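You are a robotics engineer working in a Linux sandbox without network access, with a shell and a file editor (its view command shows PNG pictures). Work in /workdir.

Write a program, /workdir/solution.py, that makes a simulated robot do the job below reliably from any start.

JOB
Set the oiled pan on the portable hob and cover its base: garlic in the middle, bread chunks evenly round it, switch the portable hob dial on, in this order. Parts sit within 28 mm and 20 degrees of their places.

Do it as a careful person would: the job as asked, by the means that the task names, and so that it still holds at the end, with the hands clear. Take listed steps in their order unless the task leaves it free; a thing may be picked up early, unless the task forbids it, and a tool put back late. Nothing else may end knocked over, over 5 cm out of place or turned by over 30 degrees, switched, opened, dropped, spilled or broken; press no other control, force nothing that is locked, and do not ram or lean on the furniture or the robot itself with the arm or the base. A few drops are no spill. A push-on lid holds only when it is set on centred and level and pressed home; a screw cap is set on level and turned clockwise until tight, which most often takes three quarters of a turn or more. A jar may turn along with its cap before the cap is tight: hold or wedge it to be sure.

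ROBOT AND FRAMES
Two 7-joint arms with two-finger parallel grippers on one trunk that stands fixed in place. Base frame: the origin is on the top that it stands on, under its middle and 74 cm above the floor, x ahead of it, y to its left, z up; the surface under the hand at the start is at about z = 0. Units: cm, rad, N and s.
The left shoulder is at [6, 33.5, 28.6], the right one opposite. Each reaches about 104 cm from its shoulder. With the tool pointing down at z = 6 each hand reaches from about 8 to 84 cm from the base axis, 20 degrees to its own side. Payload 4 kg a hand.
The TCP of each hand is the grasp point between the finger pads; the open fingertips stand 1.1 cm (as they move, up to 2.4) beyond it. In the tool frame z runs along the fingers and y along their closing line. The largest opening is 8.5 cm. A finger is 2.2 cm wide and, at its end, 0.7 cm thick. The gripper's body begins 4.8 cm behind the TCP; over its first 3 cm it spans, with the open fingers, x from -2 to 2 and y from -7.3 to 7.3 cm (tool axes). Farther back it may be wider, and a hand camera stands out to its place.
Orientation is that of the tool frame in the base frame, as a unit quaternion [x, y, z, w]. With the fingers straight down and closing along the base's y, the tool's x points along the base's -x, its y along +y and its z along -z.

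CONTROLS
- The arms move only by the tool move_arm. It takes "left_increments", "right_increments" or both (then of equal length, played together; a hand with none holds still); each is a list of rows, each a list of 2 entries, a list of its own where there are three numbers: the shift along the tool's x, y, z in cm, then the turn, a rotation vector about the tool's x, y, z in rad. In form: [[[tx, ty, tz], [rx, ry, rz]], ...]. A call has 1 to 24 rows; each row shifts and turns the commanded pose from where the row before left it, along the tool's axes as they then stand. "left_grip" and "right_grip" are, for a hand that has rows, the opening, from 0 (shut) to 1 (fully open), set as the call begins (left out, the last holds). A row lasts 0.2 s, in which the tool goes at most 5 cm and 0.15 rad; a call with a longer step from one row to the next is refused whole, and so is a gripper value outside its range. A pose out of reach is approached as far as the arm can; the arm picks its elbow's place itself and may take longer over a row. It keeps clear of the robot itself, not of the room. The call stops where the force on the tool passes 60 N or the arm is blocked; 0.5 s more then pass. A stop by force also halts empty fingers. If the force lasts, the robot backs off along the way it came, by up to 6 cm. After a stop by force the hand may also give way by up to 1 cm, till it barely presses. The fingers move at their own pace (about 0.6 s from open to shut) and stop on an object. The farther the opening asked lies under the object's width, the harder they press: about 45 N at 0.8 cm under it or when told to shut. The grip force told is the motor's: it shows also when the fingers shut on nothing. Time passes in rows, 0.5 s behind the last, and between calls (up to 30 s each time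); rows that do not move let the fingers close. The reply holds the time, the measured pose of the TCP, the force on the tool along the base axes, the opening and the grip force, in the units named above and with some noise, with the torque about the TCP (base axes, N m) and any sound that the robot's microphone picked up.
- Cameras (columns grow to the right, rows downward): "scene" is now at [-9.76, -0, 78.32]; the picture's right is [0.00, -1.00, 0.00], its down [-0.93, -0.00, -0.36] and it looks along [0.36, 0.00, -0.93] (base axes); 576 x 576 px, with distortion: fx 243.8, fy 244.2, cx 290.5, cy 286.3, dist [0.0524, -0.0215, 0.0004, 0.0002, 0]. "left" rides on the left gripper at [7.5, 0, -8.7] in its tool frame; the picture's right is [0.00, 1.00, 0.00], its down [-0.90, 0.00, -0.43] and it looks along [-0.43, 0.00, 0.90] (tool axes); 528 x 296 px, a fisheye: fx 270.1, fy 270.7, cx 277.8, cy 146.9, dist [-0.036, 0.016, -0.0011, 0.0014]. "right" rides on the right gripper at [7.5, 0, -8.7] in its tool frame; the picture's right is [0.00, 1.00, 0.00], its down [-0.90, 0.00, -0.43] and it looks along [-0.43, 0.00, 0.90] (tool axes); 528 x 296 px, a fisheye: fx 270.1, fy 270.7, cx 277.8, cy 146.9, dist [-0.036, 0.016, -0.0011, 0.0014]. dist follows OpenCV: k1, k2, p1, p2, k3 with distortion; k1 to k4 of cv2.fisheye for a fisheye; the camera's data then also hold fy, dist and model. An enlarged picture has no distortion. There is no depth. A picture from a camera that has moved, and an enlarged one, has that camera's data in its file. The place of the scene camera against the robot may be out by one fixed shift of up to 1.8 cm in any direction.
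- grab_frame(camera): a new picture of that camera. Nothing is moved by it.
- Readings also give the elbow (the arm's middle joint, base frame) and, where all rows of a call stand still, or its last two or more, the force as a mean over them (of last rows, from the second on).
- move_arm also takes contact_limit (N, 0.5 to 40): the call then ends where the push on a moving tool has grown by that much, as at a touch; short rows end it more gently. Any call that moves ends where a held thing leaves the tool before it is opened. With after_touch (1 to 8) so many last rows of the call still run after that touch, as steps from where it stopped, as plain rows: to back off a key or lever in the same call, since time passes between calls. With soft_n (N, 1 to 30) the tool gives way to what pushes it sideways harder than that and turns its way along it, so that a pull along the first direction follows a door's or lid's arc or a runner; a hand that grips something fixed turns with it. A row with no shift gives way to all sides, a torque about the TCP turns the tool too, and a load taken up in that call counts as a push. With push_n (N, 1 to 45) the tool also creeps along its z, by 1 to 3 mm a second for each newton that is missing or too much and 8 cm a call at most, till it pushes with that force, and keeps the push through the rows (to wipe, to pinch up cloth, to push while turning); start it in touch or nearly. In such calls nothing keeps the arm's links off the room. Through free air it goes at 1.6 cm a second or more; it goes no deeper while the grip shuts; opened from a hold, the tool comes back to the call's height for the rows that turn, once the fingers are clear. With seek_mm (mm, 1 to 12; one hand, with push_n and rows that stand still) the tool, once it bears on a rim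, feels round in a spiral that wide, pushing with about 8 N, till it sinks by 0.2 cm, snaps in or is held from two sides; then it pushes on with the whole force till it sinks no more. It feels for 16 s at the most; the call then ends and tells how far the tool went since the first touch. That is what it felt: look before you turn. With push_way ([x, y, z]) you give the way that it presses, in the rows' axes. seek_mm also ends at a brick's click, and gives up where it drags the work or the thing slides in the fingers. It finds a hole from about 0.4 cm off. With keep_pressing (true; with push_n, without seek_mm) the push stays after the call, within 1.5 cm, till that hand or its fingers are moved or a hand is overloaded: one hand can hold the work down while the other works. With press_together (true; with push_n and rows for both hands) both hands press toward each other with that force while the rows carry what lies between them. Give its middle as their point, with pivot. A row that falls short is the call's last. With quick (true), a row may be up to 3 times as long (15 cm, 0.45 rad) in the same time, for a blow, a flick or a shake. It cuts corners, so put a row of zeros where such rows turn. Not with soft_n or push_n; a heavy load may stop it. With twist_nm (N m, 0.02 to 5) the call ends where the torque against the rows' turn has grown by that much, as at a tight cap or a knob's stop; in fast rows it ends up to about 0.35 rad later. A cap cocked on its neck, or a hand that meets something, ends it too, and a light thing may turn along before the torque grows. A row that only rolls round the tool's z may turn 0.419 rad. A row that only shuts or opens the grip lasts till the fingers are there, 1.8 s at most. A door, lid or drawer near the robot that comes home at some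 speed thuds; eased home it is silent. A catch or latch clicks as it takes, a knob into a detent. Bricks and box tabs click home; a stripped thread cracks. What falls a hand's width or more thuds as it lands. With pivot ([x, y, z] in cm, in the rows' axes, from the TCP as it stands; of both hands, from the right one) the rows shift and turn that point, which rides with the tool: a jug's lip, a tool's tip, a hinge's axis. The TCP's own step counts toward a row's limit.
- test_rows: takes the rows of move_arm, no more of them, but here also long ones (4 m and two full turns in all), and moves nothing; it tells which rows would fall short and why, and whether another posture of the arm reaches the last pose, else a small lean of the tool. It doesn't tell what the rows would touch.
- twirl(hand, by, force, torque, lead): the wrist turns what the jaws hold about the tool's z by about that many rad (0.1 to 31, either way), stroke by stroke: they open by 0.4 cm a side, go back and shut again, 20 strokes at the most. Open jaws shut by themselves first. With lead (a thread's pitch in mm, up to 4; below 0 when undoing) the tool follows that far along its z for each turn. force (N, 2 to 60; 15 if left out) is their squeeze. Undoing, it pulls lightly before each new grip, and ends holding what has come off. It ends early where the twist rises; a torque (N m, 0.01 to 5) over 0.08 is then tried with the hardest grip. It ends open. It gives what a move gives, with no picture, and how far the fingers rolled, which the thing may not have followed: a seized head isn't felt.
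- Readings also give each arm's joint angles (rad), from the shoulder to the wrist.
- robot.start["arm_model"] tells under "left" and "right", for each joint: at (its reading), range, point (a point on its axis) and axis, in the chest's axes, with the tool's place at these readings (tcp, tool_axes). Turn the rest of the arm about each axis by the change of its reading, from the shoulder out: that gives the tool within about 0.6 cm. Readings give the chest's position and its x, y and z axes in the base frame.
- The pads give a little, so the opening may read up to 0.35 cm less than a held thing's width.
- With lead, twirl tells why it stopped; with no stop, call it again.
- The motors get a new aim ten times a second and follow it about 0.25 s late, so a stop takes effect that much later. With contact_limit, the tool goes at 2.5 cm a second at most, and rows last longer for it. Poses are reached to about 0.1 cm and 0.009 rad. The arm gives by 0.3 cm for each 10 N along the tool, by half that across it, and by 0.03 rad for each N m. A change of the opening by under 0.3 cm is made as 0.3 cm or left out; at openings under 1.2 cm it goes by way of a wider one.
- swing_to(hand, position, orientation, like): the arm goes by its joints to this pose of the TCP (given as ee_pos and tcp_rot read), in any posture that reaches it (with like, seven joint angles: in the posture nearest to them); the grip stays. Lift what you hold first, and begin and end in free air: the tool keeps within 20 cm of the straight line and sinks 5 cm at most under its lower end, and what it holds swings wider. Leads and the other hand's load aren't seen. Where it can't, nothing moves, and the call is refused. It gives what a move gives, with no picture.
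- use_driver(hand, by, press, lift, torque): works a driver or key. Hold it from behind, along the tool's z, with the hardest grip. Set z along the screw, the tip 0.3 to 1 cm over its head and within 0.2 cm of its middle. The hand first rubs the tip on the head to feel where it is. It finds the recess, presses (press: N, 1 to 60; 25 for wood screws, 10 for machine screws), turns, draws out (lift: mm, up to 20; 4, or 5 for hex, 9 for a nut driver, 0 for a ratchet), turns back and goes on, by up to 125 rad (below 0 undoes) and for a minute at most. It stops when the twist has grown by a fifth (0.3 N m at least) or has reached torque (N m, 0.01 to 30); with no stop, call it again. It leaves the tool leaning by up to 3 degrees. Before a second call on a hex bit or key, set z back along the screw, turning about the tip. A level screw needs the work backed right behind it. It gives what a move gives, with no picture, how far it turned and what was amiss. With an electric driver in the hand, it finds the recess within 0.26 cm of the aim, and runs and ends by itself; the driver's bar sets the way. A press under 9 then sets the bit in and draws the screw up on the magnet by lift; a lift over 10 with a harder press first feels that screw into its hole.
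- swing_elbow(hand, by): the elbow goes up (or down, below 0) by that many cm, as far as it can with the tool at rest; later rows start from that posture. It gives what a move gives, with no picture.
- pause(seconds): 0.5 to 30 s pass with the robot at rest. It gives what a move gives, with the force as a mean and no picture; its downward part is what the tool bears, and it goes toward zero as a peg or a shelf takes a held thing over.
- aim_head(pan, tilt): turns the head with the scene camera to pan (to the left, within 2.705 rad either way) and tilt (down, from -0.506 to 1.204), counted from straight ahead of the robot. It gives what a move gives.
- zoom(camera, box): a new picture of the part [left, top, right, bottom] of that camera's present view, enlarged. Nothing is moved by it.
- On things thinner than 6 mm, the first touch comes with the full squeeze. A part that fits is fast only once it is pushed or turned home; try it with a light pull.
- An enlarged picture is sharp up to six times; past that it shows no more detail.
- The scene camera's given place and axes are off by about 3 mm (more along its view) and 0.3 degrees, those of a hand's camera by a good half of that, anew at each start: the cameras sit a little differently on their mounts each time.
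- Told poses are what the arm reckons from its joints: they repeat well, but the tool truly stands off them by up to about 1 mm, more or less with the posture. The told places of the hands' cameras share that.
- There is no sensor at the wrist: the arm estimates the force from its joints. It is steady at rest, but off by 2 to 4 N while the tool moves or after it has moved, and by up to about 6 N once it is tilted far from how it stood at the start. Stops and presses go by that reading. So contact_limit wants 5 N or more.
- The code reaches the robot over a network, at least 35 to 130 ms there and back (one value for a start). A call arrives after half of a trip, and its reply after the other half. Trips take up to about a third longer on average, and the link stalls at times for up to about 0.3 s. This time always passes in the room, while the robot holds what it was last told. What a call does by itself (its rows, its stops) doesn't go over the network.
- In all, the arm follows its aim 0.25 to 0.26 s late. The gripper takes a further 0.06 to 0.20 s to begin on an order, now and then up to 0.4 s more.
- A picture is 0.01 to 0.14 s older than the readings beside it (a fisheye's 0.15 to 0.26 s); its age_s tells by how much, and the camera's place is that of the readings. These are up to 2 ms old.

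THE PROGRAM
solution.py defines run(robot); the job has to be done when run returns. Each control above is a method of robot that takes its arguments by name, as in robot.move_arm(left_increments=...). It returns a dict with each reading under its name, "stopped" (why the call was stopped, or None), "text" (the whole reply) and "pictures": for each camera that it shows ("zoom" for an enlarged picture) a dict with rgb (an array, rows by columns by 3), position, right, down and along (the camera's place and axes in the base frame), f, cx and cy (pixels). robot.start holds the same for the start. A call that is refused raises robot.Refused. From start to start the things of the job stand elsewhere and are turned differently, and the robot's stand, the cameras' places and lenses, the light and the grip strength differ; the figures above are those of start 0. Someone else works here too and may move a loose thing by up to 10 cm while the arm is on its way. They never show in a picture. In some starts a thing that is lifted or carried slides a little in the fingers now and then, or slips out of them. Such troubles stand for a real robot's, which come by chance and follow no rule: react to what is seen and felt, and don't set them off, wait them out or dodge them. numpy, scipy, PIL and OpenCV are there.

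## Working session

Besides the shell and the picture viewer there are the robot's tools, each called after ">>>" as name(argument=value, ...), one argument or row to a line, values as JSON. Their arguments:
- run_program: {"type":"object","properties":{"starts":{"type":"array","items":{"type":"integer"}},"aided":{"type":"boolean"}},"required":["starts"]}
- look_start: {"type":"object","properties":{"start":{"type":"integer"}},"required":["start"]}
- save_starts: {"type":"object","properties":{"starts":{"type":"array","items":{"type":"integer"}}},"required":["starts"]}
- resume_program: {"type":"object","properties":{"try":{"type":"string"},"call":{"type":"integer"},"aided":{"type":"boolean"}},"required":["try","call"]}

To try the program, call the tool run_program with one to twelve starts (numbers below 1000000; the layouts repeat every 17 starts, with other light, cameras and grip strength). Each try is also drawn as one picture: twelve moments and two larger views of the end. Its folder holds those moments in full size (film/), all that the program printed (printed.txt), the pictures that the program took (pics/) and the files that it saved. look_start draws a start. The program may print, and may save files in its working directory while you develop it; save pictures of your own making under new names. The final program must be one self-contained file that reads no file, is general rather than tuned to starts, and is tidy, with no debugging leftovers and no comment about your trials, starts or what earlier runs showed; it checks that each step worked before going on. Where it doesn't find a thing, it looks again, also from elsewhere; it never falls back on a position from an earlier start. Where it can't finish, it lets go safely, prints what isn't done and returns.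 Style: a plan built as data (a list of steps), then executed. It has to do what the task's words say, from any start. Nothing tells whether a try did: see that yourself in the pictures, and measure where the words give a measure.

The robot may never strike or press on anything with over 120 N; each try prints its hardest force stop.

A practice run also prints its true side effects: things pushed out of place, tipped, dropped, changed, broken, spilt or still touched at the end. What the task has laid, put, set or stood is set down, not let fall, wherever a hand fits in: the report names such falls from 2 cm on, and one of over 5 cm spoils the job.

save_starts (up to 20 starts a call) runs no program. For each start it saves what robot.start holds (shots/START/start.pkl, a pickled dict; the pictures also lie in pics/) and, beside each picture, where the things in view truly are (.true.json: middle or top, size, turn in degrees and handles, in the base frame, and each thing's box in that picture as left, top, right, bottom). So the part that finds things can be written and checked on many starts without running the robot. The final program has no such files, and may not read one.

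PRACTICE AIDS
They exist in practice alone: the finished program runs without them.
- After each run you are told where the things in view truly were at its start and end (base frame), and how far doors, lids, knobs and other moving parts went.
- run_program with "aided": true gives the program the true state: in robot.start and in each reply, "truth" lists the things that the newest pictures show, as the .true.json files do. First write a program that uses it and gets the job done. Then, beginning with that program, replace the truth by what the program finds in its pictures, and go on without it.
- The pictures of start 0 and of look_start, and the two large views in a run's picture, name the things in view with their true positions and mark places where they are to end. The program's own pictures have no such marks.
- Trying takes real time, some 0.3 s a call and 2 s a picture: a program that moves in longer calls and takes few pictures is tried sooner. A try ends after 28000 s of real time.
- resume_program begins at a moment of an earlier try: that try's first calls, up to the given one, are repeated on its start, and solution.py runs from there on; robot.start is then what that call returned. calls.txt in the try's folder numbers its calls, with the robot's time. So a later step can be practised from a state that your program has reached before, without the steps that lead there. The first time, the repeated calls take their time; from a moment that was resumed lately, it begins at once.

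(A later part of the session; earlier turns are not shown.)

```bash
cd /workdir && wc -l dev/*.py && cat dev/build.sh && cat dev/head.py dev/p0_sizes.py dev/p1_geom.py dev/p2_arm.py
```

```text
    75 dev/base.py
    38 dev/collect.py
    35 dev/data2.py
     7 dev/dial.py
     4 dev/ed.py
    33 dev/ev.py
    21 dev/g1.py
    31 dev/g2.py
    15 dev/g3.py
    39 dev/g4.py
    14 dev/g5.py
    22 dev/gen.py
    22 dev/geo.py
    14 dev/gx.py
    13 dev/h1.py
     9 dev/head.py
    47 dev/kin.py
    29 dev/lib.py
    15 dev/lib2.py
    70 dev/log.py
    15 dev/m1.py
    24 dev/m2.py
    21 dev/m3.py
    12 dev/m4.py
    21 dev/m5.py
    17 dev/m6.py
    19 dev/m7.py
    33 dev/m8.py
    14 dev/mont.py
    15 dev/p0_sizes.py
   164 dev/p1_geom.py
   228 dev/p2_arm.py
    50 dev/p3_shapes.py
   108 dev/p4_fit.py
   106 dev/p5_scene.py
   196 dev/p6_parts.py
   319 dev/p7_room.py
   425 dev/p8_job.py
    17 dev/sheet.py
    89 dev/sim.py
  1519 dev/solution_018.py
    10 dev/t1.py
     6 dev/t2.py
    14 dev/t5.py
     8 dev/t5b.py
    13 dev/t5c.py
    16 dev/t6.py
    11 dev/t6b.py
    36 dev/t7.py
    19 dev/t8.py
     4 dev/t9.py
    99 dev/train.py
    84 dev/train2.py
    13 dev/tt.py
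    39 dev/tumble.py
    17 dev/v2.py
    10 dev/why.py
    21 dev/x1.py
    39 dev/x2.py
  4424 total
cd /workdir/dev; cat head.py p0_sizes.py p3_shapes.py p1_geom.py p2_arm.py p4_fit.py p5_scene.py p6_parts.py p7_room.py p8_job.py $(for x in "$@"; do echo $x.py; done) > ../solution.py; python -m py_compile ../solution.py && wc -l ../solution.py
from copy import copy
from dataclasses import dataclass, replace
from itertools import product

import cv2
import numpy as np
from numpy.linalg import inv
from scipy.spatial import ConvexHull
from scipy.spatial.transform import Rotation


# ------------------------------------------------------------------ the things' sizes (cm), and the leaflet's picture

HOB_TOP, RING_RADIUS = 5.2, 9.2
HOB_CORNERS = (-17.95, -13.45, -HOB_TOP), (12.95, 13.45, 0)
DIAL, DIAL_RADIUS = np.array([-15, -6.5, 2.1]), 1.6
DIAL_OFF, DIAL_ON = np.radians(45), np.radians(-45)
PAN_FLOOR, OIL_RADIUS, RIM_RADIUS, RIM_HEIGHT, WALL_LEAN = 0.5, 8.7, 10.65, 4.5, 0.33
HANDLE, HANDLE_RADIUS = np.array([[12.5, 0, 3.9], [23.6, 0, 5.4]]), 1.1
BOARD_TOP, BOARD_HALF = 1.6, 12
LEAFLET_HALF, LEAFLET_LENGTH, LEAFLET_LEAN = 21, 30, 0.47

HANDLE_HEADING, GARLIC_HEADING = np.radians(120), np.radians(-90)
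BREAD_PLACES = [(5.55, turn) for turn in (0, 90, 180, 270)] + [(6.3, turn) for turn in (45, 135, 225, 315)]


# ------------------------------------------------------------------ poses and pictures

UP = np.array([0.0, 0.0, 1.0])


class Trouble(Exception):
    """A move or a look did not give what it should."""


def pose(place=(0, 0, 0), rotation=np.eye(3)):
    """One pose, or one for each of many places, as 4 x 4 matrices."""
    result = np.tile(np.eye(4), (*np.shape(place)[:-1], 1, 1))
    result[..., :3, :3], result[..., :3, 3] = rotation, place
    return result


def spin(axis, angle):
    """The poses that turn about the x (0), y (1) or z (2) axis."""
    a, b = (axis + 1) % 3, (axis + 2) % 3
    result = np.tile(np.eye(4), (*np.shape(angle), 1, 1))
    result[..., a, a] = result[..., b, b] = np.cos(angle)
    result[..., b, a], result[..., a, b] = np.sin(angle), -np.sin(angle)
    return result


def upright(place, yaw):
    return pose(place) @ spin(2, yaw)


def downward(place, yaw, pitch=0.0):
    """A tool pose with the fingers down, the camera on the side of yaw, and the fingers pitched towards it."""
    return upright(place, yaw) @ spin(0, np.pi) @ spin(1, pitch)


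def raised(frame, height):
    return pose(np.multiply.outer(height, UP)) @ frame


def backed(tool, distance):
    return tool @ pose(np.multiply.outer(distance, -UP))


def carry(frames, points):
    """Points given in one or many frames, in the axes that those frames stand in."""
    return points @ np.swapaxes(frames[..., :3, :3], -1, -2) + frames[..., None, :3, 3]


def heading(angle):
    return np.stack([np.cos(angle), np.sin(angle), 0 * angle], -1)


def yaw_of(frame):
    return np.arctan2(frame[1, 0], frame[0, 0])


def tilt_of(frames):
    return np.arccos(np.clip(frames[..., 2, 2], -1, 1))


def wrapped(angle):
    return (angle + np.pi) % (2 * np.pi) - np.pi


def lattice(xs, ys):
    """A grid of points on the plane z = 0."""
    return np.dstack([*np.meshgrid(xs, ys), np.zeros((len(ys), len(xs)))])


def turns(count):
    return np.arange(count) * 2 * np.pi / count


def length(vectors):
    return np.linalg.norm(vectors, axis=-1)


def apart(a, b):
    """Distance and angle between two poses."""
    cosine = (np.trace(a[:3, :3].T @ b[:3, :3]) - 1) / 2
    return length(a[:3, 3] - b[:3, 3]), np.arccos(np.clip(cosine, -1, 1))


def between(a, b, share):
    turn = Rotation.from_matrix(a[:3, :3].T @ b[:3, :3]).as_rotvec()
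    return pose(a[:3, 3] + share * (b[:3, 3] - a[:3, 3]), a[:3, :3] @ Rotation.from_rotvec(share * turn).as_matrix())


class Picture:
    """A hand camera's picture, with the geometry that links its pixels to the base frame."""

    def __init__(self, data):
        self.rgb = data.get("rgb")
        self.eye = np.array(data["position"], float)
        self.axes = np.array([data["right"], data["down"], data["along"]], float)
        self.focal = np.array([data["f"], data.get("fy", data["f"])])
        self.middle = np.array([data["cx"], data["cy"]])
        self.bend = data["dist"] if data.get("model") == "fisheye" else None

    def pixels(self, points):
        local = (points - self.eye) @ self.axes.T
        if self.bend is None:
            return self.middle + self.focal * local[..., :2] / local[..., 2:]
        radius = length(local[..., :2]) + 1e-9
        angle = np.arctan2(radius, local[..., 2])
        bent = angle * np.polyval([*self.bend[::-1], 1], angle ** 2)
        return self.middle + self.focal * local[..., :2] * (bent / radius)[..., None]

    def ground(self, pixels, level):
        """Where pixels of an enlarged picture lie on a level plane."""
        rays = (pixels - self.middle) / self.focal @ self.axes[:2] + self.axes[2]
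        return self.eye + rays * (level - self.eye[2]) / np.minimum(rays[..., 2:], -1e-3)

    def shows(self, points, border=0.0):
        at = self.pixels(points)
        ahead = (points - self.eye) @ self.axes[2] > 0.6 * length(points - self.eye)
        return ahead & (at >= border).all(-1) & (at <= np.array(self.rgb.shape[1::-1]) - 1 - border).all(-1)

    def around(self, point, radius, pixel):
        """The part of an enlarged picture round a point, reduced to pixels of that size where it is finer."""
        scale = self.focal[0] / length(point - self.eye)
        low, high = (np.clip(self.pixels(point) + side * radius * scale, 0, self.rgb.shape[1::-1]).astype(int) for side in (-1, 1))
        size = np.rint((high - low) * min(1, 1 / (pixel * scale))).astype(int)
        part, factor = copy(self), size / (high - low)
        part.rgb = cv2.resize(self.rgb[low[1]:high[1], low[0]:high[0]], size.tolist(), interpolation=cv2.INTER_AREA)
        part.focal, part.middle = self.focal * factor, (self.middle - low + 0.5) * factor - 0.5
        return part

    def sample(self, image, points):
        """The image, which has this picture's size, where a grid of points falls in it."""
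        at = self.pixels(points).astype(np.float32)
        return cv2.remap(image, at[..., 0], at[..., 1], cv2.INTER_LINEAR)


# ------------------------------------------------------------------ solids, as functions that tell how far off points are

def beyond(excess):
    return length(np.maximum(excess, 0)) + np.minimum(excess.max(-1), 0)


def block(frame, low, high):
    back, middle, half = inv(frame), np.add(low, high) / 2, np.subtract(high, low) / 2
    return lambda points: beyond(np.abs(carry(back, points) - middle) - half)


def column(foot, radius, top):
    return lambda points: beyond(np.stack([length(points[..., :2] - foot[:2]) - radius, points[..., 2] - top], -1))


def off_segment(points, a, b):
    along = np.subtract(b, a)
    share = np.clip((points - a) @ along / (along @ along), 0, 1)
    return length(points - a - share[..., None] * along)


def clearance(solids, balls):
    """The least gap between the solids and balls (x, y, z, radius), over the balls' last axis."""
    return np.min([(solid(balls[..., :3]) - balls[..., 3]).min(-1) for solid in solids], axis=0)


def carry_balls(frames, balls):
    centres = carry(frames, balls[..., :3])
    return np.concatenate([centres, np.broadcast_to(balls[..., 3:], centres[..., :1].shape)], -1)


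# ------------------------------------------------------------------ the arms

FULL_OPENING, FAINT_SQUEEZE = 8.5, 0.25
PAD_HALF_WIDTH, PAD_THICKNESS, PAD_LENGTH = 1.1, 0.75, 3.75
JOINT_RESERVES = np.array([0.3, 0.3, 0.05, 0.9, 0.1, 0.2])
OPEN_SPACE = np.array([48, 0, 0])
STILL = [[0, 0, 0], [0, 0, 0]]

# The hand as balls (x, y, z, radius): a finger, counted from its pad's face and tip, and the rest in the tool frame.
PAD = np.array([(x, y, -up, 0) for x in (-PAD_HALF_WIDTH, 0, PAD_HALF_WIDTH) for y in (0, PAD_THICKNESS)
                for up in np.linspace(0, 0.75 * PAD_LENGTH, 4)])
FINGER = np.vstack([PAD, [(0, 2.0, -6.0, 1.5)], [(side * (0.73 + 0.62 * share), 1.4 + 1.95 * share, -0.65 - 4.2 * share, 0)
                                                 for side in (-1, 0, 1) for share in np.linspace(0, 1, 7)]])
PALM = np.array([(x, side * y, z, radius) for side in (-1, 1)
                 for x, y, z, radius in [(0, 5.3, -5.5, 1.6), (0, 5.7, -7.6, 1.6), (0, 2.0, -6.8, 2.1), (5.0, 2.5, -16, 3.3)]]
                + [(0, 0, -6.8, 2.1), (-4.3, 0, -10.5, 2.7), (8.2, 0, -10, 2.7), (0, 0, -12, 4.2), (0, 0, -16, 4.2),
                   (0, 0, -21, 4.8), (0, 0, -26, 4.8), (0, 0, -31, 5.5)])


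def fingertip(opening):
    """How far the fingertips stand beyond the TCP; they swing on links."""
    return np.sqrt(5.75 ** 2 - (opening / 2 - 0.57) ** 2) - 3.3


def hand_balls(opening, gap=0.0):
    """The hand in the tool frame for one or many openings, each finger moved out by a further gap."""
    opening = np.asarray(opening, float)
    finger = FINGER + np.stack([0 * opening, opening / 2 + gap, fingertip(opening), 0 * opening], -1)[..., None, :]
    return np.concatenate([finger, finger * [1, -1, 1, 1], np.broadcast_to(PALM, (*opening.shape, *PALM.shape))], -2)


def eased(count):
    """Shares of a way, for rows that start and end gently."""
    pace = np.minimum(1, np.minimum(np.arange(count) + 1, count - np.arange(count)) / 2.5)
    return np.cumsum(pace) / pace.sum()


def line(start, goal, step=2.5, turn_step=0.12):
    far, turn = apart(start, goal)
    return [between(start, goal, share) for share in eased(int(max(far / step, turn / turn_step)) + 2)]


class Arm:
    """One arm: its reach with the elbow upright, its moves, its fingers and its camera."""

    def __init__(self, robot, side):
        self.robot, self.side, self.reply = robot, side, robot.start
        model = robot.start["arm_model"][side]
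        shoulder, elbow, wrist = (np.array(model["point"][i]) for i in (1, 3, 5))
        self.foot = np.add(robot.start["chest position"], model["point"][0])
        self.shoulder = np.array([*self.foot[:2], robot.start["chest position"][2] + shoulder[2]])
        self.upper, self.fore, self.hand = length(elbow - shoulder), length(wrist - elbow), length(model["tcp"] - wrist)
        self.sense = np.sign(model["axis"][0][2])
        self.limits = np.array(model["range"])[[0, 1, 3, 4, 5, 6], 1]
        self.lens = Picture(robot.start["pictures"][side])
        self.mount = inv(self.pose) @ pose(self.lens.eye, self.lens.axes.T)
        self.lens_shift = np.zeros(3)

    def reading(self, name):
        return np.array(self.reply[f"{self.side}_{name}"], float)

    @property
    def pose(self):
        return pose(self.reading("ee_pos"), Rotation.from_quat(self.reading("tcp_rot")).as_matrix())

    @property
    def opening(self):
        return float(self.reading("width"))

    def squeeze(self):
        """The grip force. One reading is noisy, so a faint one is taken twice more."""
        readings = [self.reading("grasp_force")]
        while 0.1 < max(readings) < 3 and len(readings) < 3:
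            self.order([STILL])
            readings.append(self.reading("grasp_force"))
        return float(np.mean(readings))

    def solid(self):
        joints = [self.pose[:3, 3], backed(self.pose, self.hand)[:3, 3], self.reading("elbow"), self.shoulder]
        return lambda points: np.min([off_segment(points, a, b) - radius
                                      for a, b, radius in zip(joints, joints[1:], (10, 6, 6))], axis=0)

    def angles(self, tools):
        """The six angles that give tool poses with the elbow upright."""
        x, y, z = np.moveaxis(backed(tools, self.hand)[..., :3, 3] - self.shoulder, -1, 0)
        bend = np.arccos(np.clip((x * x + y * y + z * z - self.upper ** 2 - self.fore ** 2) / (2 * self.upper * self.fore), -1, 1))
        lean = np.arctan2(np.hypot(x, y), z) - np.arctan2(self.fore * np.sin(bend), self.upper + self.fore * np.cos(bend))
        swing = np.arctan2(y, x)
        rest = spin(1, -lean - bend) @ spin(2, -swing) @ tools
        return np.stack([swing, lean, bend, np.arctan2(rest[..., 1, 2], rest[..., 0, 2]), tilt_of(rest),
                         np.arctan2(-rest[..., 2, 1], rest[..., 2, 0])], -1)

    def tool_at(self, angles):
        swing, lean, bend, twist, nod, roll = np.moveaxis(angles, -1, 0)
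        wrist = pose(self.shoulder) @ spin(2, swing) @ spin(1, lean) @ pose(self.upper * UP) @ spin(1, bend) @ pose(self.fore * UP)
        return wrist @ spin(2, twist) @ spin(1, nod) @ spin(2, roll + np.pi) @ pose(self.hand * UP)

    def reaches(self, paths, reserve=1.0):
        """Whether the arm can pass through each path, a row of poses that lie close together, with its wrist before the trunk."""
        angles = self.angles(np.asarray(paths))
        return ((np.abs(angles) < self.limits - reserve * JOINT_RESERVES).all((-1, -2))
                & (np.sign(self.foot[1]) * angles[..., 0] > 0.2 * reserve - np.pi / 2).all(-1)
                & (angles[..., [2, 4]] > 0.3 * reserve).all((-1, -2)) & (np.abs(np.diff(angles, axis=-2)) < 2).all((-1, -2)))

    def arc(self, start, goal, bulge=0.0, step=3.5):
        """Poses from start to goal with all joints turning evenly, so that none runs into its stop; it may bulge into open space."""
        first, last = self.angles(start), self.angles(goal)
        inward = (OPEN_SPACE - (start + goal)[:3, 3] / 2) * [1, 1, 0]

        def at(shares):
            return pose(np.outer(bulge * np.sin(np.pi * shares), inward / length(inward))) @ self.tool_at(first + np.outer(shares, last - first))

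        rough = at(np.linspace(0, 1, 11))
        far, turn = 10 * np.max([apart(a, b) for a, b in zip(rough, rough[1:])], axis=0)
        return [*at(eased(int(max(far / step, turn / 0.135)) + 3)[:-1]), goal]

    def route(self, goal, solids, balls):
        """A path to a pose that strays no more than it must to keep the balls clear; only near its ends may it be tight."""
        start = self.pose
        ends = np.array([start, goal])
        gaps = clearance(solids, carry_balls(ends, balls))
        heights = 0, 3, 7, 12, 20, 28
        for margin, (up, down, bulge) in product((2.5, 1.2), sorted(product(heights, heights, (0, 4, 9, 15)), key=sum)):
            first, last = raised(start, up), raised(goal, down)
            path = np.array((line(start, first) if up else []) + self.arc(first, last, bulge) + (line(last, goal) if down else []))
            aways = length(path[:, None, :3, 3] - ends[:, :3, 3])
            if (self.reaches(path, 0.4) and
                    (clearance(solids, carry_balls(path, balls)) >= np.minimum(margin, (gaps - 0.3 + 0.2 * aways).min(1))).all()):
                return list(path)
        raise Trouble(f"the {self.side} arm has no free way")

    def order(self, rows, **options):
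        self.reply = self.robot.move_arm(**{f"{self.side}_increments": rows}, **options)

    def follow(self, path, slack=0.6, **options):
        """Move through the poses and come to rest on the last. A stop counts as arriving if it is within the slack."""
        steps = [inv(a) @ b for a, b in zip([self.pose] + path, path)]
        rows = [[step[:3, 3].tolist(), Rotation.from_matrix(step[:3, :3]).as_rotvec().tolist()] for step in steps] + [STILL]
        for first in range(0, len(rows), 24):
            self.order(rows[first:first + 24], **options)
            if self.reply["stopped"]:
                break
        far, turn = apart(self.pose, path[-1])
        if max(far, 7 * turn) > slack:
            raise Trouble(f"the {self.side} arm ended {far:.1f} cm and {turn:.2f} rad short ({self.reply['stopped']})")

    def slide(self, goal, step=2.5, **options):
        self.follow(line(self.pose, goal, step), **options)

    def swing(self, goal):
        """Go to a pose in free air by the joints, ending with the elbow upright."""
        swing, lean, bend, twist, nod, roll = self.angles(goal)
        like = [self.sense * swing, lean, 0, bend, -self.sense * twist, nod, -self.sense * roll]
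        self.reply = self.robot.swing_to(hand=self.side, position=goal[:3, 3].tolist(), like=[float(q) for q in like],
                                         orientation=Rotation.from_matrix(goal[:3, :3]).as_quat().tolist())

    def lift_elbow(self):
        """Bring the elbow upright again where it has drifted aside."""
        if abs(self.reading("joint angles")[2]) > 0.5:
            self.reply = self.robot.swing_elbow(hand=self.side, by=30)

    def grip(self, opening):
        """Set the fingers and wait until they have come to rest."""
        order = {f"{self.side}_grip": float(np.clip(opening / FULL_OPENING, 0, 1))}
        self.order([STILL] * 3, **order)
        for _ in range(5):
            before = self.opening
            if abs(before - opening) < 0.1:
                break
            self.order([STILL] * 2, **order if abs(before - opening) > 0.4 else {})
            if abs(self.opening - before) < 0.05 and not self.reply["stopped"]:
                break

    def close_gently(self, width, force):
        """Close on a soft thing of about this width until it presses back with the force; tells whether it does.

        The fingers make no short moves, so each short step begins by opening them."""
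        opening = width - 0.15
        while opening > 0.6 * width:
            if self.opening < opening + 0.4:
                self.grip(opening + 0.55)
            self.grip(opening)
            felt = self.squeeze()
            if felt > force:
                return True
            opening -= 0.08 if felt > FAINT_SQUEEZE else 0.15
        return False

    def taken(self, data):
        picture = Picture(data)
        picture.eye += self.pose[:3, :3] @ self.lens_shift
        return picture

    def look(self):
        return self.taken(self.robot.grab_frame(camera=self.side)["pictures"][self.side])

    def zoom(self, box):
        return self.taken(self.robot.zoom(camera=self.side, box=[int(round(edge)) for edge in box])["pictures"]["zoom"])

    def pixel_of(self, point):
        """Where a point given in the tool frame shows in this hand's camera."""
        return self.lens.pixels((inv(self.mount) @ [*point, 1])[:3] @ self.lens.axes + self.lens.eye)

    def look_wide(self):
        """The part of the view that lies above the open fingers."""
        picture = self.look()
        picture.rgb = picture.rgb[:int(self.pixel_of([PAD_HALF_WIDTH, 0, fingertip(FULL_OPENING)])[1]) - 8]
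        return picture

    def look_sharp(self):
        """The middle of the wide view, enlarged."""
        middle, bottom = self.pixel_of([PAD_HALF_WIDTH, 0, fingertip(FULL_OPENING)])
        return self.zoom([middle - 0.47 * self.lens.focal[0], 0, middle + 0.47 * self.lens.focal[0], bottom - 8])

    def look_closely(self, point, radius):
        """An enlarged picture of what lies within a radius of a point."""
        local = (inv(self.pose) @ [*point, 1])[:3]
        half, size = self.lens.focal[0] * radius / length(local - self.mount[:3, 3]), np.array(self.lens.rgb.shape[1::-1])
        middle = np.clip(self.pixel_of(local), half, size - half)
        return self.zoom([*np.maximum(middle - half, 0), *np.minimum(middle + half, size)])

    def aimed_at(self, point, distance, yaw=0.0, pitch=0.25):
        """The tool pose whose camera has the point at a distance, in the part of its view above the fingers."""
        tool = downward((0, 0, 0), yaw, pitch)
        camera = tool @ self.mount @ spin(0, 0.2) @ pose(distance * UP)
        return pose(point - camera[:3, 3]) @ tool
```

```bash
cd /workdir && cat dev/p7_room.py
```

```text
# ------------------------------------------------------------------ the room, and ways to move things in it

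APPROACH, LIFT, STEEPEST_GRIP = 8.0, 5.0, 1.35
FINGER_GAPS = {0.7: 0.0, 0.35: 0.8}
RELEASE_GAP = 0.15
SURFACE_TRUST = 0.15
PAN_BALLS = np.array([(*(radius * heading(turn))[:2], z, size) for turn in turns(24)
                      for radius, z, size in ((OIL_RADIUS, 0.4, 0.4), (RIM_RADIUS, RIM_HEIGHT, 0.1))]
                     + [(*point, HANDLE_RADIUS) for point in np.linspace(*HANDLE, 7)])


@dataclass(eq=False)
class Part:
    kind: Kind
    frame: np.ndarray


@dataclass(eq=False)
class Move:
    """How a part is gripped (the tool's pose in its frame, the width, the fingers' gap) and where it is put."""
    part: Part
    grip: np.ndarray
    width: float
    gap: float
    goal: np.ndarray
    cost: float
    lifted: bool = True


def overlaps(part, others):
    """Whether the core of a part lies within any of some others."""
    core = carry(part.frame, np.vstack([0.6 * part.kind.corners, [0, 0, 0]]))
    return any(other.kind.solid(other.frame)(core).min() < PART_GIVE for other in others)


def most_convincing(candidates, wanted):
    """Of pairs (part, merit), the best parts that can all be there at once, and of each kind no more than are wanted."""
    parts = []
    for part, merit in sorted(candidates, key=lambda pair: -pair[1]):
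        if (merit > 0.8 and sum(other.kind is part.kind for other in parts) < wanted[part.kind]
                and not overlaps(part, parts) and not any(overlaps(other, [part]) for other in parts)):
            parts.append(part)
    return parts


def pan_solid(frame):
    back = inv(frame)

    def distance(points):
        local = carry(back, points)
        section = np.stack([length(local[..., :2]), local[..., 2]], -1)
        wall = off_segment(section, (OIL_RADIUS + 0.2, PAN_FLOOR), (RIM_RADIUS - 0.15, RIM_HEIGHT)) - 0.15
        base = beyond(section - (OIL_RADIUS, PAN_FLOOR - SURFACE_TRUST))
        return np.min([wall, base, off_segment(local, *HANDLE) - HANDLE_RADIUS], axis=0)
    return distance


class Room:
    """Where things stand, as far as they have been seen."""

    def __init__(self, arms):
        self.arms, self.parts = arms, []
        self.hob = self.pan = self.board = self.leaflet = None
        self.left_edge = None
        self.failed_grips, self.vacant_spots = [], []

    def note_pan(self, frame):
        """The room is taken to be bare no farther to the left than the pan or the left arm have been seen to reach."""
        self.pan = frame
        reach = carry(frame, PAN_BALLS[:, :3])[:, 1].max() + 4
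        self.left_edge = max(self.left_edge or self.arms[0].shoulder[1] + 18, reach)

    def solids(self, arm, without=None, carried=()):
        """All that this arm must keep off."""
        found = [lambda points: points[..., 2] + SURFACE_TRUST, column(np.zeros(3), 6, 10), column(np.zeros(3), 4, 90)]
        found += [column(other.foot, 6, other.shoulder[2] + 6) for other in self.arms]
        found += [other.solid() for other in self.arms if other is not arm]
        if self.hob is not None:
            found += [block(self.hob, *HOB_CORNERS), column(self.dial, DIAL_RADIUS, self.dial[2])]
        if self.board is not None:
            found.append(block(self.board, (-BOARD_HALF, -BOARD_HALF, -BOARD_TOP), (BOARD_HALF, BOARD_HALF, -SURFACE_TRUST)))
        if self.leaflet is not None:
            found.append(block(self.leaflet, (-0.2, -LEAFLET_HALF - 2.5, -3), (8, LEAFLET_HALF + 2.5, LEAFLET_LENGTH)))
        if self.pan is not None:
            found.append(lambda points: self.left_edge - points[..., 1])
            found += [pan_solid(self.pan)] if without is not self.pan else []
        return found + [part.kind.solid(part.frame) for part in self.parts if part is not without and part not in carried]

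    @property
    def dial(self):
        return carry(self.hob, DIAL[None])[0]

    def in_pan(self, point):
        return self.pan is not None and length(point[:2] - self.pan[:2, 3]) < RIM_RADIUS

    def levels_at(self, point, margin=1.0, pan=True):
        """The heights of the surfaces on which something at this point may stand."""
        if pan and self.in_pan(point):
            return [self.pan[2, 3] + PAN_FLOOR]
        tops = [(self.hob, *HOB_CORNERS)]
        tops += [(self.board, (-BOARD_HALF, -BOARD_HALF), (BOARD_HALF, BOARD_HALF))] if self.board is not None else []
        offs = [block(frame, (*low[:2], -99), (*high[:2], 99))(point[None])[0] for frame, low, high in tops]
        return [top[0][2, 3] for top, off in zip(tops, offs) if off < margin] + ([0.0] if min(offs) > -margin else [])

    def could_hold(self, point):
        """Whether a part could lie here: not far above a surface, and not on the dial or in the leaflet's print."""
        in_print = self.leaflet is not None and block(self.leaflet, (-0.5, -LEAFLET_HALF - 2, -9), (40, LEAFLET_HALF + 2, 40))(point[None])[0] < 0
        in_robot = min(length((point - foot)[:2]) for foot in (np.zeros(3), *(arm.foot for arm in self.arms))) < 6
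        return (not in_print and not in_robot and length(point - self.dial) > 2.5
                and any(0 < point[2] - level < 4.5 for level in self.levels_at(point, 2.5)))

    def places_under(self, picture, pixel, height):
        """The points at a height above some surface that a pixel may show."""
        levels = {0.0, BOARD_TOP, HOB_TOP} | ({self.pan[2, 3] + PAN_FLOOR} if self.pan is not None else set())
        points = [picture.ground(pixel, level + height) for level in sorted(levels)]
        return [point for point, level in zip(points, sorted(levels)) if level in self.levels_at(point) and self.could_hold(point)]

    def covers(self, point):
        """The outlines of things that can hide a part at this point, or be taken for a piece of it."""
        (x0, y0, _), (x1, y1, _) = HOB_CORNERS
        found = [carry(part.frame, part.kind.corners) for part in self.parts if 2.4 < length(part.frame[:3, 3] - point) < 7.5]
        if point[2] < HOB_TOP:
            found.append(carry(self.hob, lattice(np.linspace(x0, x1, 9), np.linspace(y0, y1, 9)).reshape(-1, 3)))
        if self.pan is not None and not self.in_pan(point):
            found.append(carry(self.pan, RIM_RADIUS * heading(turns(24)) + RIM_HEIGHT * UP))
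        return found

    def crowding(self, arm, part, feet):
        """How little room the hand would have round a part that stood on each of these points."""
        balls = np.array([(*(radius * heading(turn))[:2], height, 0) for turn in turns(12)
                          for radius, height in ((0, 1), (3, 1), (6, 2.5), (9, 2.5), (12, 2.5))])
        gaps = np.array([clearance(self.solids(arm, part), carry_balls(pose(feet), ball[None])) for ball in balls])
        return 100 * (np.clip(1 - gaps, 0, 2).T / (2 + length(balls[:, :2])) ** 2).sum(1) + 0.2 * abs(length(feet - arm.shoulder * [1, 1, 0]) - 36)

    def free_spot(self, arm, part):
        """A level place with room round it, where the arm is at ease."""
        points = lattice(np.arange(20, 56, 1.5), np.arange(-45, 0, 1.5)).reshape(-1, 3)
        levels = [self.levels_at(point, 4.0) for point in points]
        points = np.array([point + level[0] * UP for point, level in zip(points, levels) if level in ([0.0], [BOARD_TOP])])
        return points[self.crowding(arm, part, points).argmin()]

    def next_view(self, arm, part, distance, pictures):
        """A tool pose near the present one from which a part is in plain sight, and from another side than before."""
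        point, solids = part.frame[:3, 3], self.solids(arm, part)
        tools = np.array([arm.aimed_at(point, distance, yaw, pitch)
                          for yaw in turns(18) for pitch in (0.25, -0.05, -0.35, -0.65, 0.55, 0.8)])
        ways = ((tools @ arm.mount)[:, :3, 3] - point) / distance
        lines = np.pad(point + ways[:, None] * np.arange(2.5, 20, 1.0)[:, None], [(0, 0), (0, 0), (0, 1)])
        costs = (2 * np.maximum(2.0 - clearance(solids, lines), 0) + np.arccos(np.minimum(ways[:, 2], 1))
                 + 0.15 * np.abs(arm.angles(tools) - arm.angles(arm.pose)).sum(1))
        for picture in pictures:
            costs += 6 * np.maximum(0.55 - length(ways - (picture.eye - point) / distance), 0)
        usable = arm.reaches(tools[:, None]) & (clearance(solids, carry_balls(tools, hand_balls(arm.opening))) > 2)
        if not usable.any():
            raise Trouble(f"the camera cannot get near a {part.kind.name}")
        return tools[usable][costs[usable].argmin()]

    def access(self, arm, part, tools, widths, gap, least=0.15):
        """How cramped the hand is at each tool pose and on its ways to and from it; infinite where it cannot be."""
        solids, balls = self.solids(arm, part), hand_balls(widths, gap)
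        ways = np.stack([backed(tools, APPROACH), backed(tools, 4), backed(tools, 2), tools,
                         raised(tools, 2), raised(tools, LIFT)], 1)
        room = np.where(arm.reaches(ways), 1.0, -1.0)
        for way in (3, 2, 4, 1, 5, 0):
            able = room > least
            room[able] = np.minimum(room[able], clearance(solids, carry_balls(ways[able, way], balls[able])))
        return np.where(room > least, 6 * np.maximum(0.65 - room, 0) ** 2 + np.maximum(0.65 - room, 0), np.inf)

    def grip_costs(self, frame, grips):
        """The drawbacks of each grip on a part at a pose: its own, its slant, and its likeness to one that has failed."""
        picks = frame @ grips.poses
        costs = grips.costs + slant_cost(picks)
        for failed in self.failed_grips:
            costs += 1.5 * ((length((picks - failed)[:, :3, 3]) < 2) & (abs(picks[:, :3, 1] @ failed[:3, 1]) > 0.93))
        return costs

    def best_move(self, arm, part, grips, rests, spots, limit):
        """The least awkward move under a cost limit, or None. Each grip puts the part at its rest on one of the spots."""
        picks, puts = part.frame @ grips.poses, rests @ grips.poses
        costs = self.grip_costs(part.frame, grips) + slant_cost(puts) + lean_cost(rests)
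        order, best = np.argsort(costs)[:np.sum(costs < limit)], None
        for batch, (gap, dearer) in product(np.array_split(order, len(order) // 300 + 1), FINGER_GAPS.items()):
            batch = batch[costs[batch] + dearer < limit]
            picked = costs[batch] + dearer + self.access(arm, part, picks[batch], grips.widths[batch], gap)
            for spot in spots:
                batch, picked = batch[picked < limit], picked[picked < limit] + 0.1
                total = picked + self.access(arm, part, spot @ puts[batch], grips.widths[batch], RELEASE_GAP)
                if len(total) and total.min() < limit:
                    i, limit = batch[total.argmin()], total.min()
                    best = Move(part, grips.poses[i], grips.widths[i], gap, spot @ rests[i], limit)
        return best

    def move_to(self, arm, part, goal, limit):
        """A move that sets the part level on its goal, or just beside it where the neighbours crowd that."""
        spots = goal @ pose([(0, 0, 0), (0, 0.25, 0), (0, -0.25, 0), (-0.5, 0, 0), (0, 0.6, 0), (0, -0.6, 0)])
        corners, grips = np.pad(part.kind.corners, [(0, 0), (0, 1)]), part.kind.firm
        free = clearance(self.solids(arm, part), carry_balls(raised(spots, 0.4), corners)) > PART_GIVE
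        return self.best_move(arm, part, grips, np.tile(np.eye(4), (len(grips.poses), 1, 1)), spots[free], limit)

    def awkwardness(self, arm, part, frame):
        """The drawback of the best plain grip from above that a part would allow at a pose."""
        grips = part.kind.firm
        costs = self.grip_costs(frame, grips)
        plain = np.argsort(costs)[:300]
        return min((costs[plain] + self.access(arm, part, frame @ grips.poses[plain], grips.widths[plain], max(FINGER_GAPS))).min(), 8)

    def choose(self, arm, parts, goal, crowded):
        """The part to take to a goal next. Those that a plain upright grip suits are saved for the crowded places."""
        def hindrance(part):
            grips = part.kind.firm
            plain = (tilt_of(grips.poses) > np.pi - 0.1) & (abs(grips.poses[:, 1, 1]) > 0.99)
            cramped = self.access(arm, part, part.frame @ grips.poses[plain], grips.widths[plain], max(FINGER_GAPS))
            return min(cramped.min(), 9) + 9 * tilt_of(part.frame)

        parts = sorted(parts, key=hindrance)
        for part in parts if crowded else parts[::-1]:
            if len(parts) == 1 or self.move_to(arm, part, goal, 3.5):
                return part
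        return next((part for part in parts if self.move_aside(arm, part, goal, part.kind.firm)), parts[0])

    def spots_before(self, arm, part, goal):
        """Frames on a free spot, first those from which the wrist need hardly turn to take the part on to its goal."""
        spot = self.free_spot(arm, part)
        swings = [np.arctan2(*(point - arm.shoulder)[1::-1]) for point in (spot, goal[:3, 3])]
        return upright(spot, yaw_of(goal) + swings[0] - swings[1] + np.radians([0, 45, -45, 90, -90, 135, -135, 180]))

    def move_aside(self, arm, part, goal, grips, limit=35.0):
        """A move to a free spot that leaves the part as near upright as one of the grips can."""
        return self.best_move(arm, part, grips, most_upright(part.kind, grips), self.spots_before(arm, part, goal), limit)

    def ways_out(self, arm, part):
        """Straight ways along its surface on which a part gets to more room, as rows of shifts, with their drawbacks."""
        corners = np.pad(carry(raised(part.frame, 0.3), part.kind.corners), [(0, 0), (0, 1)])
        level = min(self.levels_at(part.frame[:3, 3], 2), key=lambda level: abs(level + 0.3 - corners[:, 2].min()))
        shifts = np.multiply.outer([0, 4, 7, 10, 14, 18], heading(yaw_of(self.hob) + turns(16))).reshape(-1, 3)
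        ways = pose(np.linspace(0, shifts, 19, axis=1))
        feet = part.frame[:3, 3] * [1, 1, 0] + level * UP + shifts
        costs = 0.3 * self.crowding(arm, part, feet) + 0.1 * length(shifts)
        gaps = clearance(self.solids(arm, part), carry_balls(ways, corners)).min(1)
        free = [i for i in np.argsort(costs) if shifts[i].any() and gaps[i] > min(gaps[0], 0) - 0.05 and self.levels_at(feet[i], 2) == [level]]
        here, *there = ((ways[i], costs[i] + self.awkwardness(arm, part, ways[i, -1] @ part.frame)) for i in [0, *free[:20]])
        return [(way, cost) for way, cost in there if cost < here[1] - 1]

    def move_out(self, arm, part, grips):
        """A move that draws a hemmed-in part along its surface into the open."""
        solids, picks, ways = self.solids(arm, part), part.frame @ grips.poses, self.ways_out(arm, part)
        holds = []
        for gap, dearer in FINGER_GAPS.items():
            costs = self.grip_costs(part.frame, grips) + dearer + self.access(arm, part, picks, grips.widths, gap)
            holds += [(i, gap, costs[i]) for i in np.argsort(costs)[:30] if costs[i] < np.inf]
        for (i, gap, cost), (way, _) in sorted(product(holds, ways), key=lambda pair: pair[0][2] + pair[1][1]):
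            tools, width = way @ picks[i], grips.widths[i]
            if (arm.reaches(tools) and clearance(solids, carry_balls(tools, hand_balls(width))).min() > 0.15
                    and self.access(arm, part, tools[-1:], [width], RELEASE_GAP)[0] < np.inf):
                return Move(part, grips.poses[i], width, gap, way[-1] @ part.frame, cost, lifted=False)
        return None

    def move_nearer(self, arm, part, goal):
        """A move after which a part is easier to take to its goal: by a firm grip if one has room and can right it."""
        firm = self.move_aside(arm, part, goal, part.kind.firm)
        if firm and tilt_of(firm.goal) < 0.6:
            return firm
        pinches = part.kind.pinches(part.frame)
        if firm:
            return self.move_aside(arm, part, goal, pinches, firm.cost - 2) or firm
        would_topple = 0.15 < tilt_of(part.frame) < 1.1
        return (would_topple and self.move_aside(arm, part, goal, pinches, 7.5)
                or self.move_out(arm, part, pinches) or self.move_aside(arm, part, goal, pinches))

    def pan_move(self, arm, goal):
        """A grip on the pan's rim, and a path that takes the pan to its goal, turning it as far as one grip can."""
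        solids, hand = self.solids(arm, self.pan), hand_balls(0.4, 1.3)
        around = self.solids(arm, self.pan, [part for part in self.parts if self.in_pan(part.frame[:3, 3])])
        height, turn = max(goal[2, 3], self.pan[2, 3]) + 2.6, wrapped(yaw_of(goal) - yaw_of(self.pan))
        lifted = raised(self.pan, height - self.pan[2, 3])
        ways = [turn, turn - np.sign(turn) * 2 * np.pi, 0.7 * turn, 0.4 * turn, 0, -0.4 * turn]
        sides = sorted(turns(24)[2:-1], key=lambda side: abs(abs(wrapped(side)) - 0.7))
        for way, side, flip, lateness in product(ways, sides, (0, np.pi), (1, 2.5, 0.4)):
            grip = (spin(2, side) @ pose((RIM_RADIUS - 0.1, 0, RIM_HEIGHT)) @ spin(1, WALL_LEAN)
                    @ downward((0, 0, -0.8), np.pi / 2 + flip))
            shares = eased(int(max(apart(self.pan, goal)[0] / 1.6, abs(way) / 0.06)) + 4)
            places = lifted[:3, 3] + np.outer(shares, goal[:3, 3] - lifted[:3, 3]) * [1, 1, 0]
            level = upright(places, yaw_of(self.pan) + way * np.interp(shares, [0, lateness / (1 + lateness), 1], [0, 1 / (1 + lateness), 1]))
            end = raised(level[-1], goal[2, 3] - height)
            tools = np.array([backed(self.pan @ grip, APPROACH), self.pan @ grip, lifted @ grip, *(level @ grip),
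                              end @ grip, backed(end @ grip, APPROACH)])
            if (arm.reaches(tools) and clearance(solids, carry_balls(tools[:2], hand)).min() > 0.4
                    and clearance(around, carry_balls(tools, hand)).min() > 0.4
                    and clearance(around, carry_balls(np.array([*level, raised(end, 0.5)]), PAN_BALLS)).min() > 0.4):
                return grip, line(self.pan, lifted, 1.2) + list(level)
        raise Trouble("no grip on the pan's rim can take it to the hob")


def slant_cost(tools):
    slants = np.pi - tilt_of(tools)
    return np.where(slants < STEEPEST_GRIP, 1.2 * slants ** 2, np.inf)


def lean_cost(rests):
    """The drawback of letting go of a part that leans: from far enough over it may not right itself."""
    return np.interp(tilt_of(rests), [0, 0.3, 0.7, np.pi], [0, 0.9, 4, 21])


def most_upright(kind, grips):
    """For each grip, the part's pose on the plane z = 0 that leans least while the hand stays off that plane."""
    axes = np.cross(grips.poses[:, :3, 2], -UP) + [1e-6, 0, 0]
    rests, open_ = np.tile(spin(0, np.pi), (len(axes), 1, 1)), np.arange(len(axes))
    for lean in np.radians(np.arange(0, 170, 8)):
        frames = pose(np.zeros((len(open_), 3)), Rotation.from_rotvec(lean * axes[open_] / length(axes[open_])[:, None]).as_matrix())
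        frames = raised(frames, -(frames[:, 2, :3] @ kind.corners.T).min(1))
        tools, balls = frames @ grips.poses[open_], hand_balls(grips.widths[open_], RELEASE_GAP)
        heights = (balls[..., :3] @ tools[:, 2, :3, None])[..., 0] + tools[:, 2, 3:] - 1.25 * balls[..., 3]
        fits = heights.min(1) > 0.1
        rests[open_[fits]], open_ = frames[fits], open_[~fits]
        if not len(open_):
            break
    return rests
```

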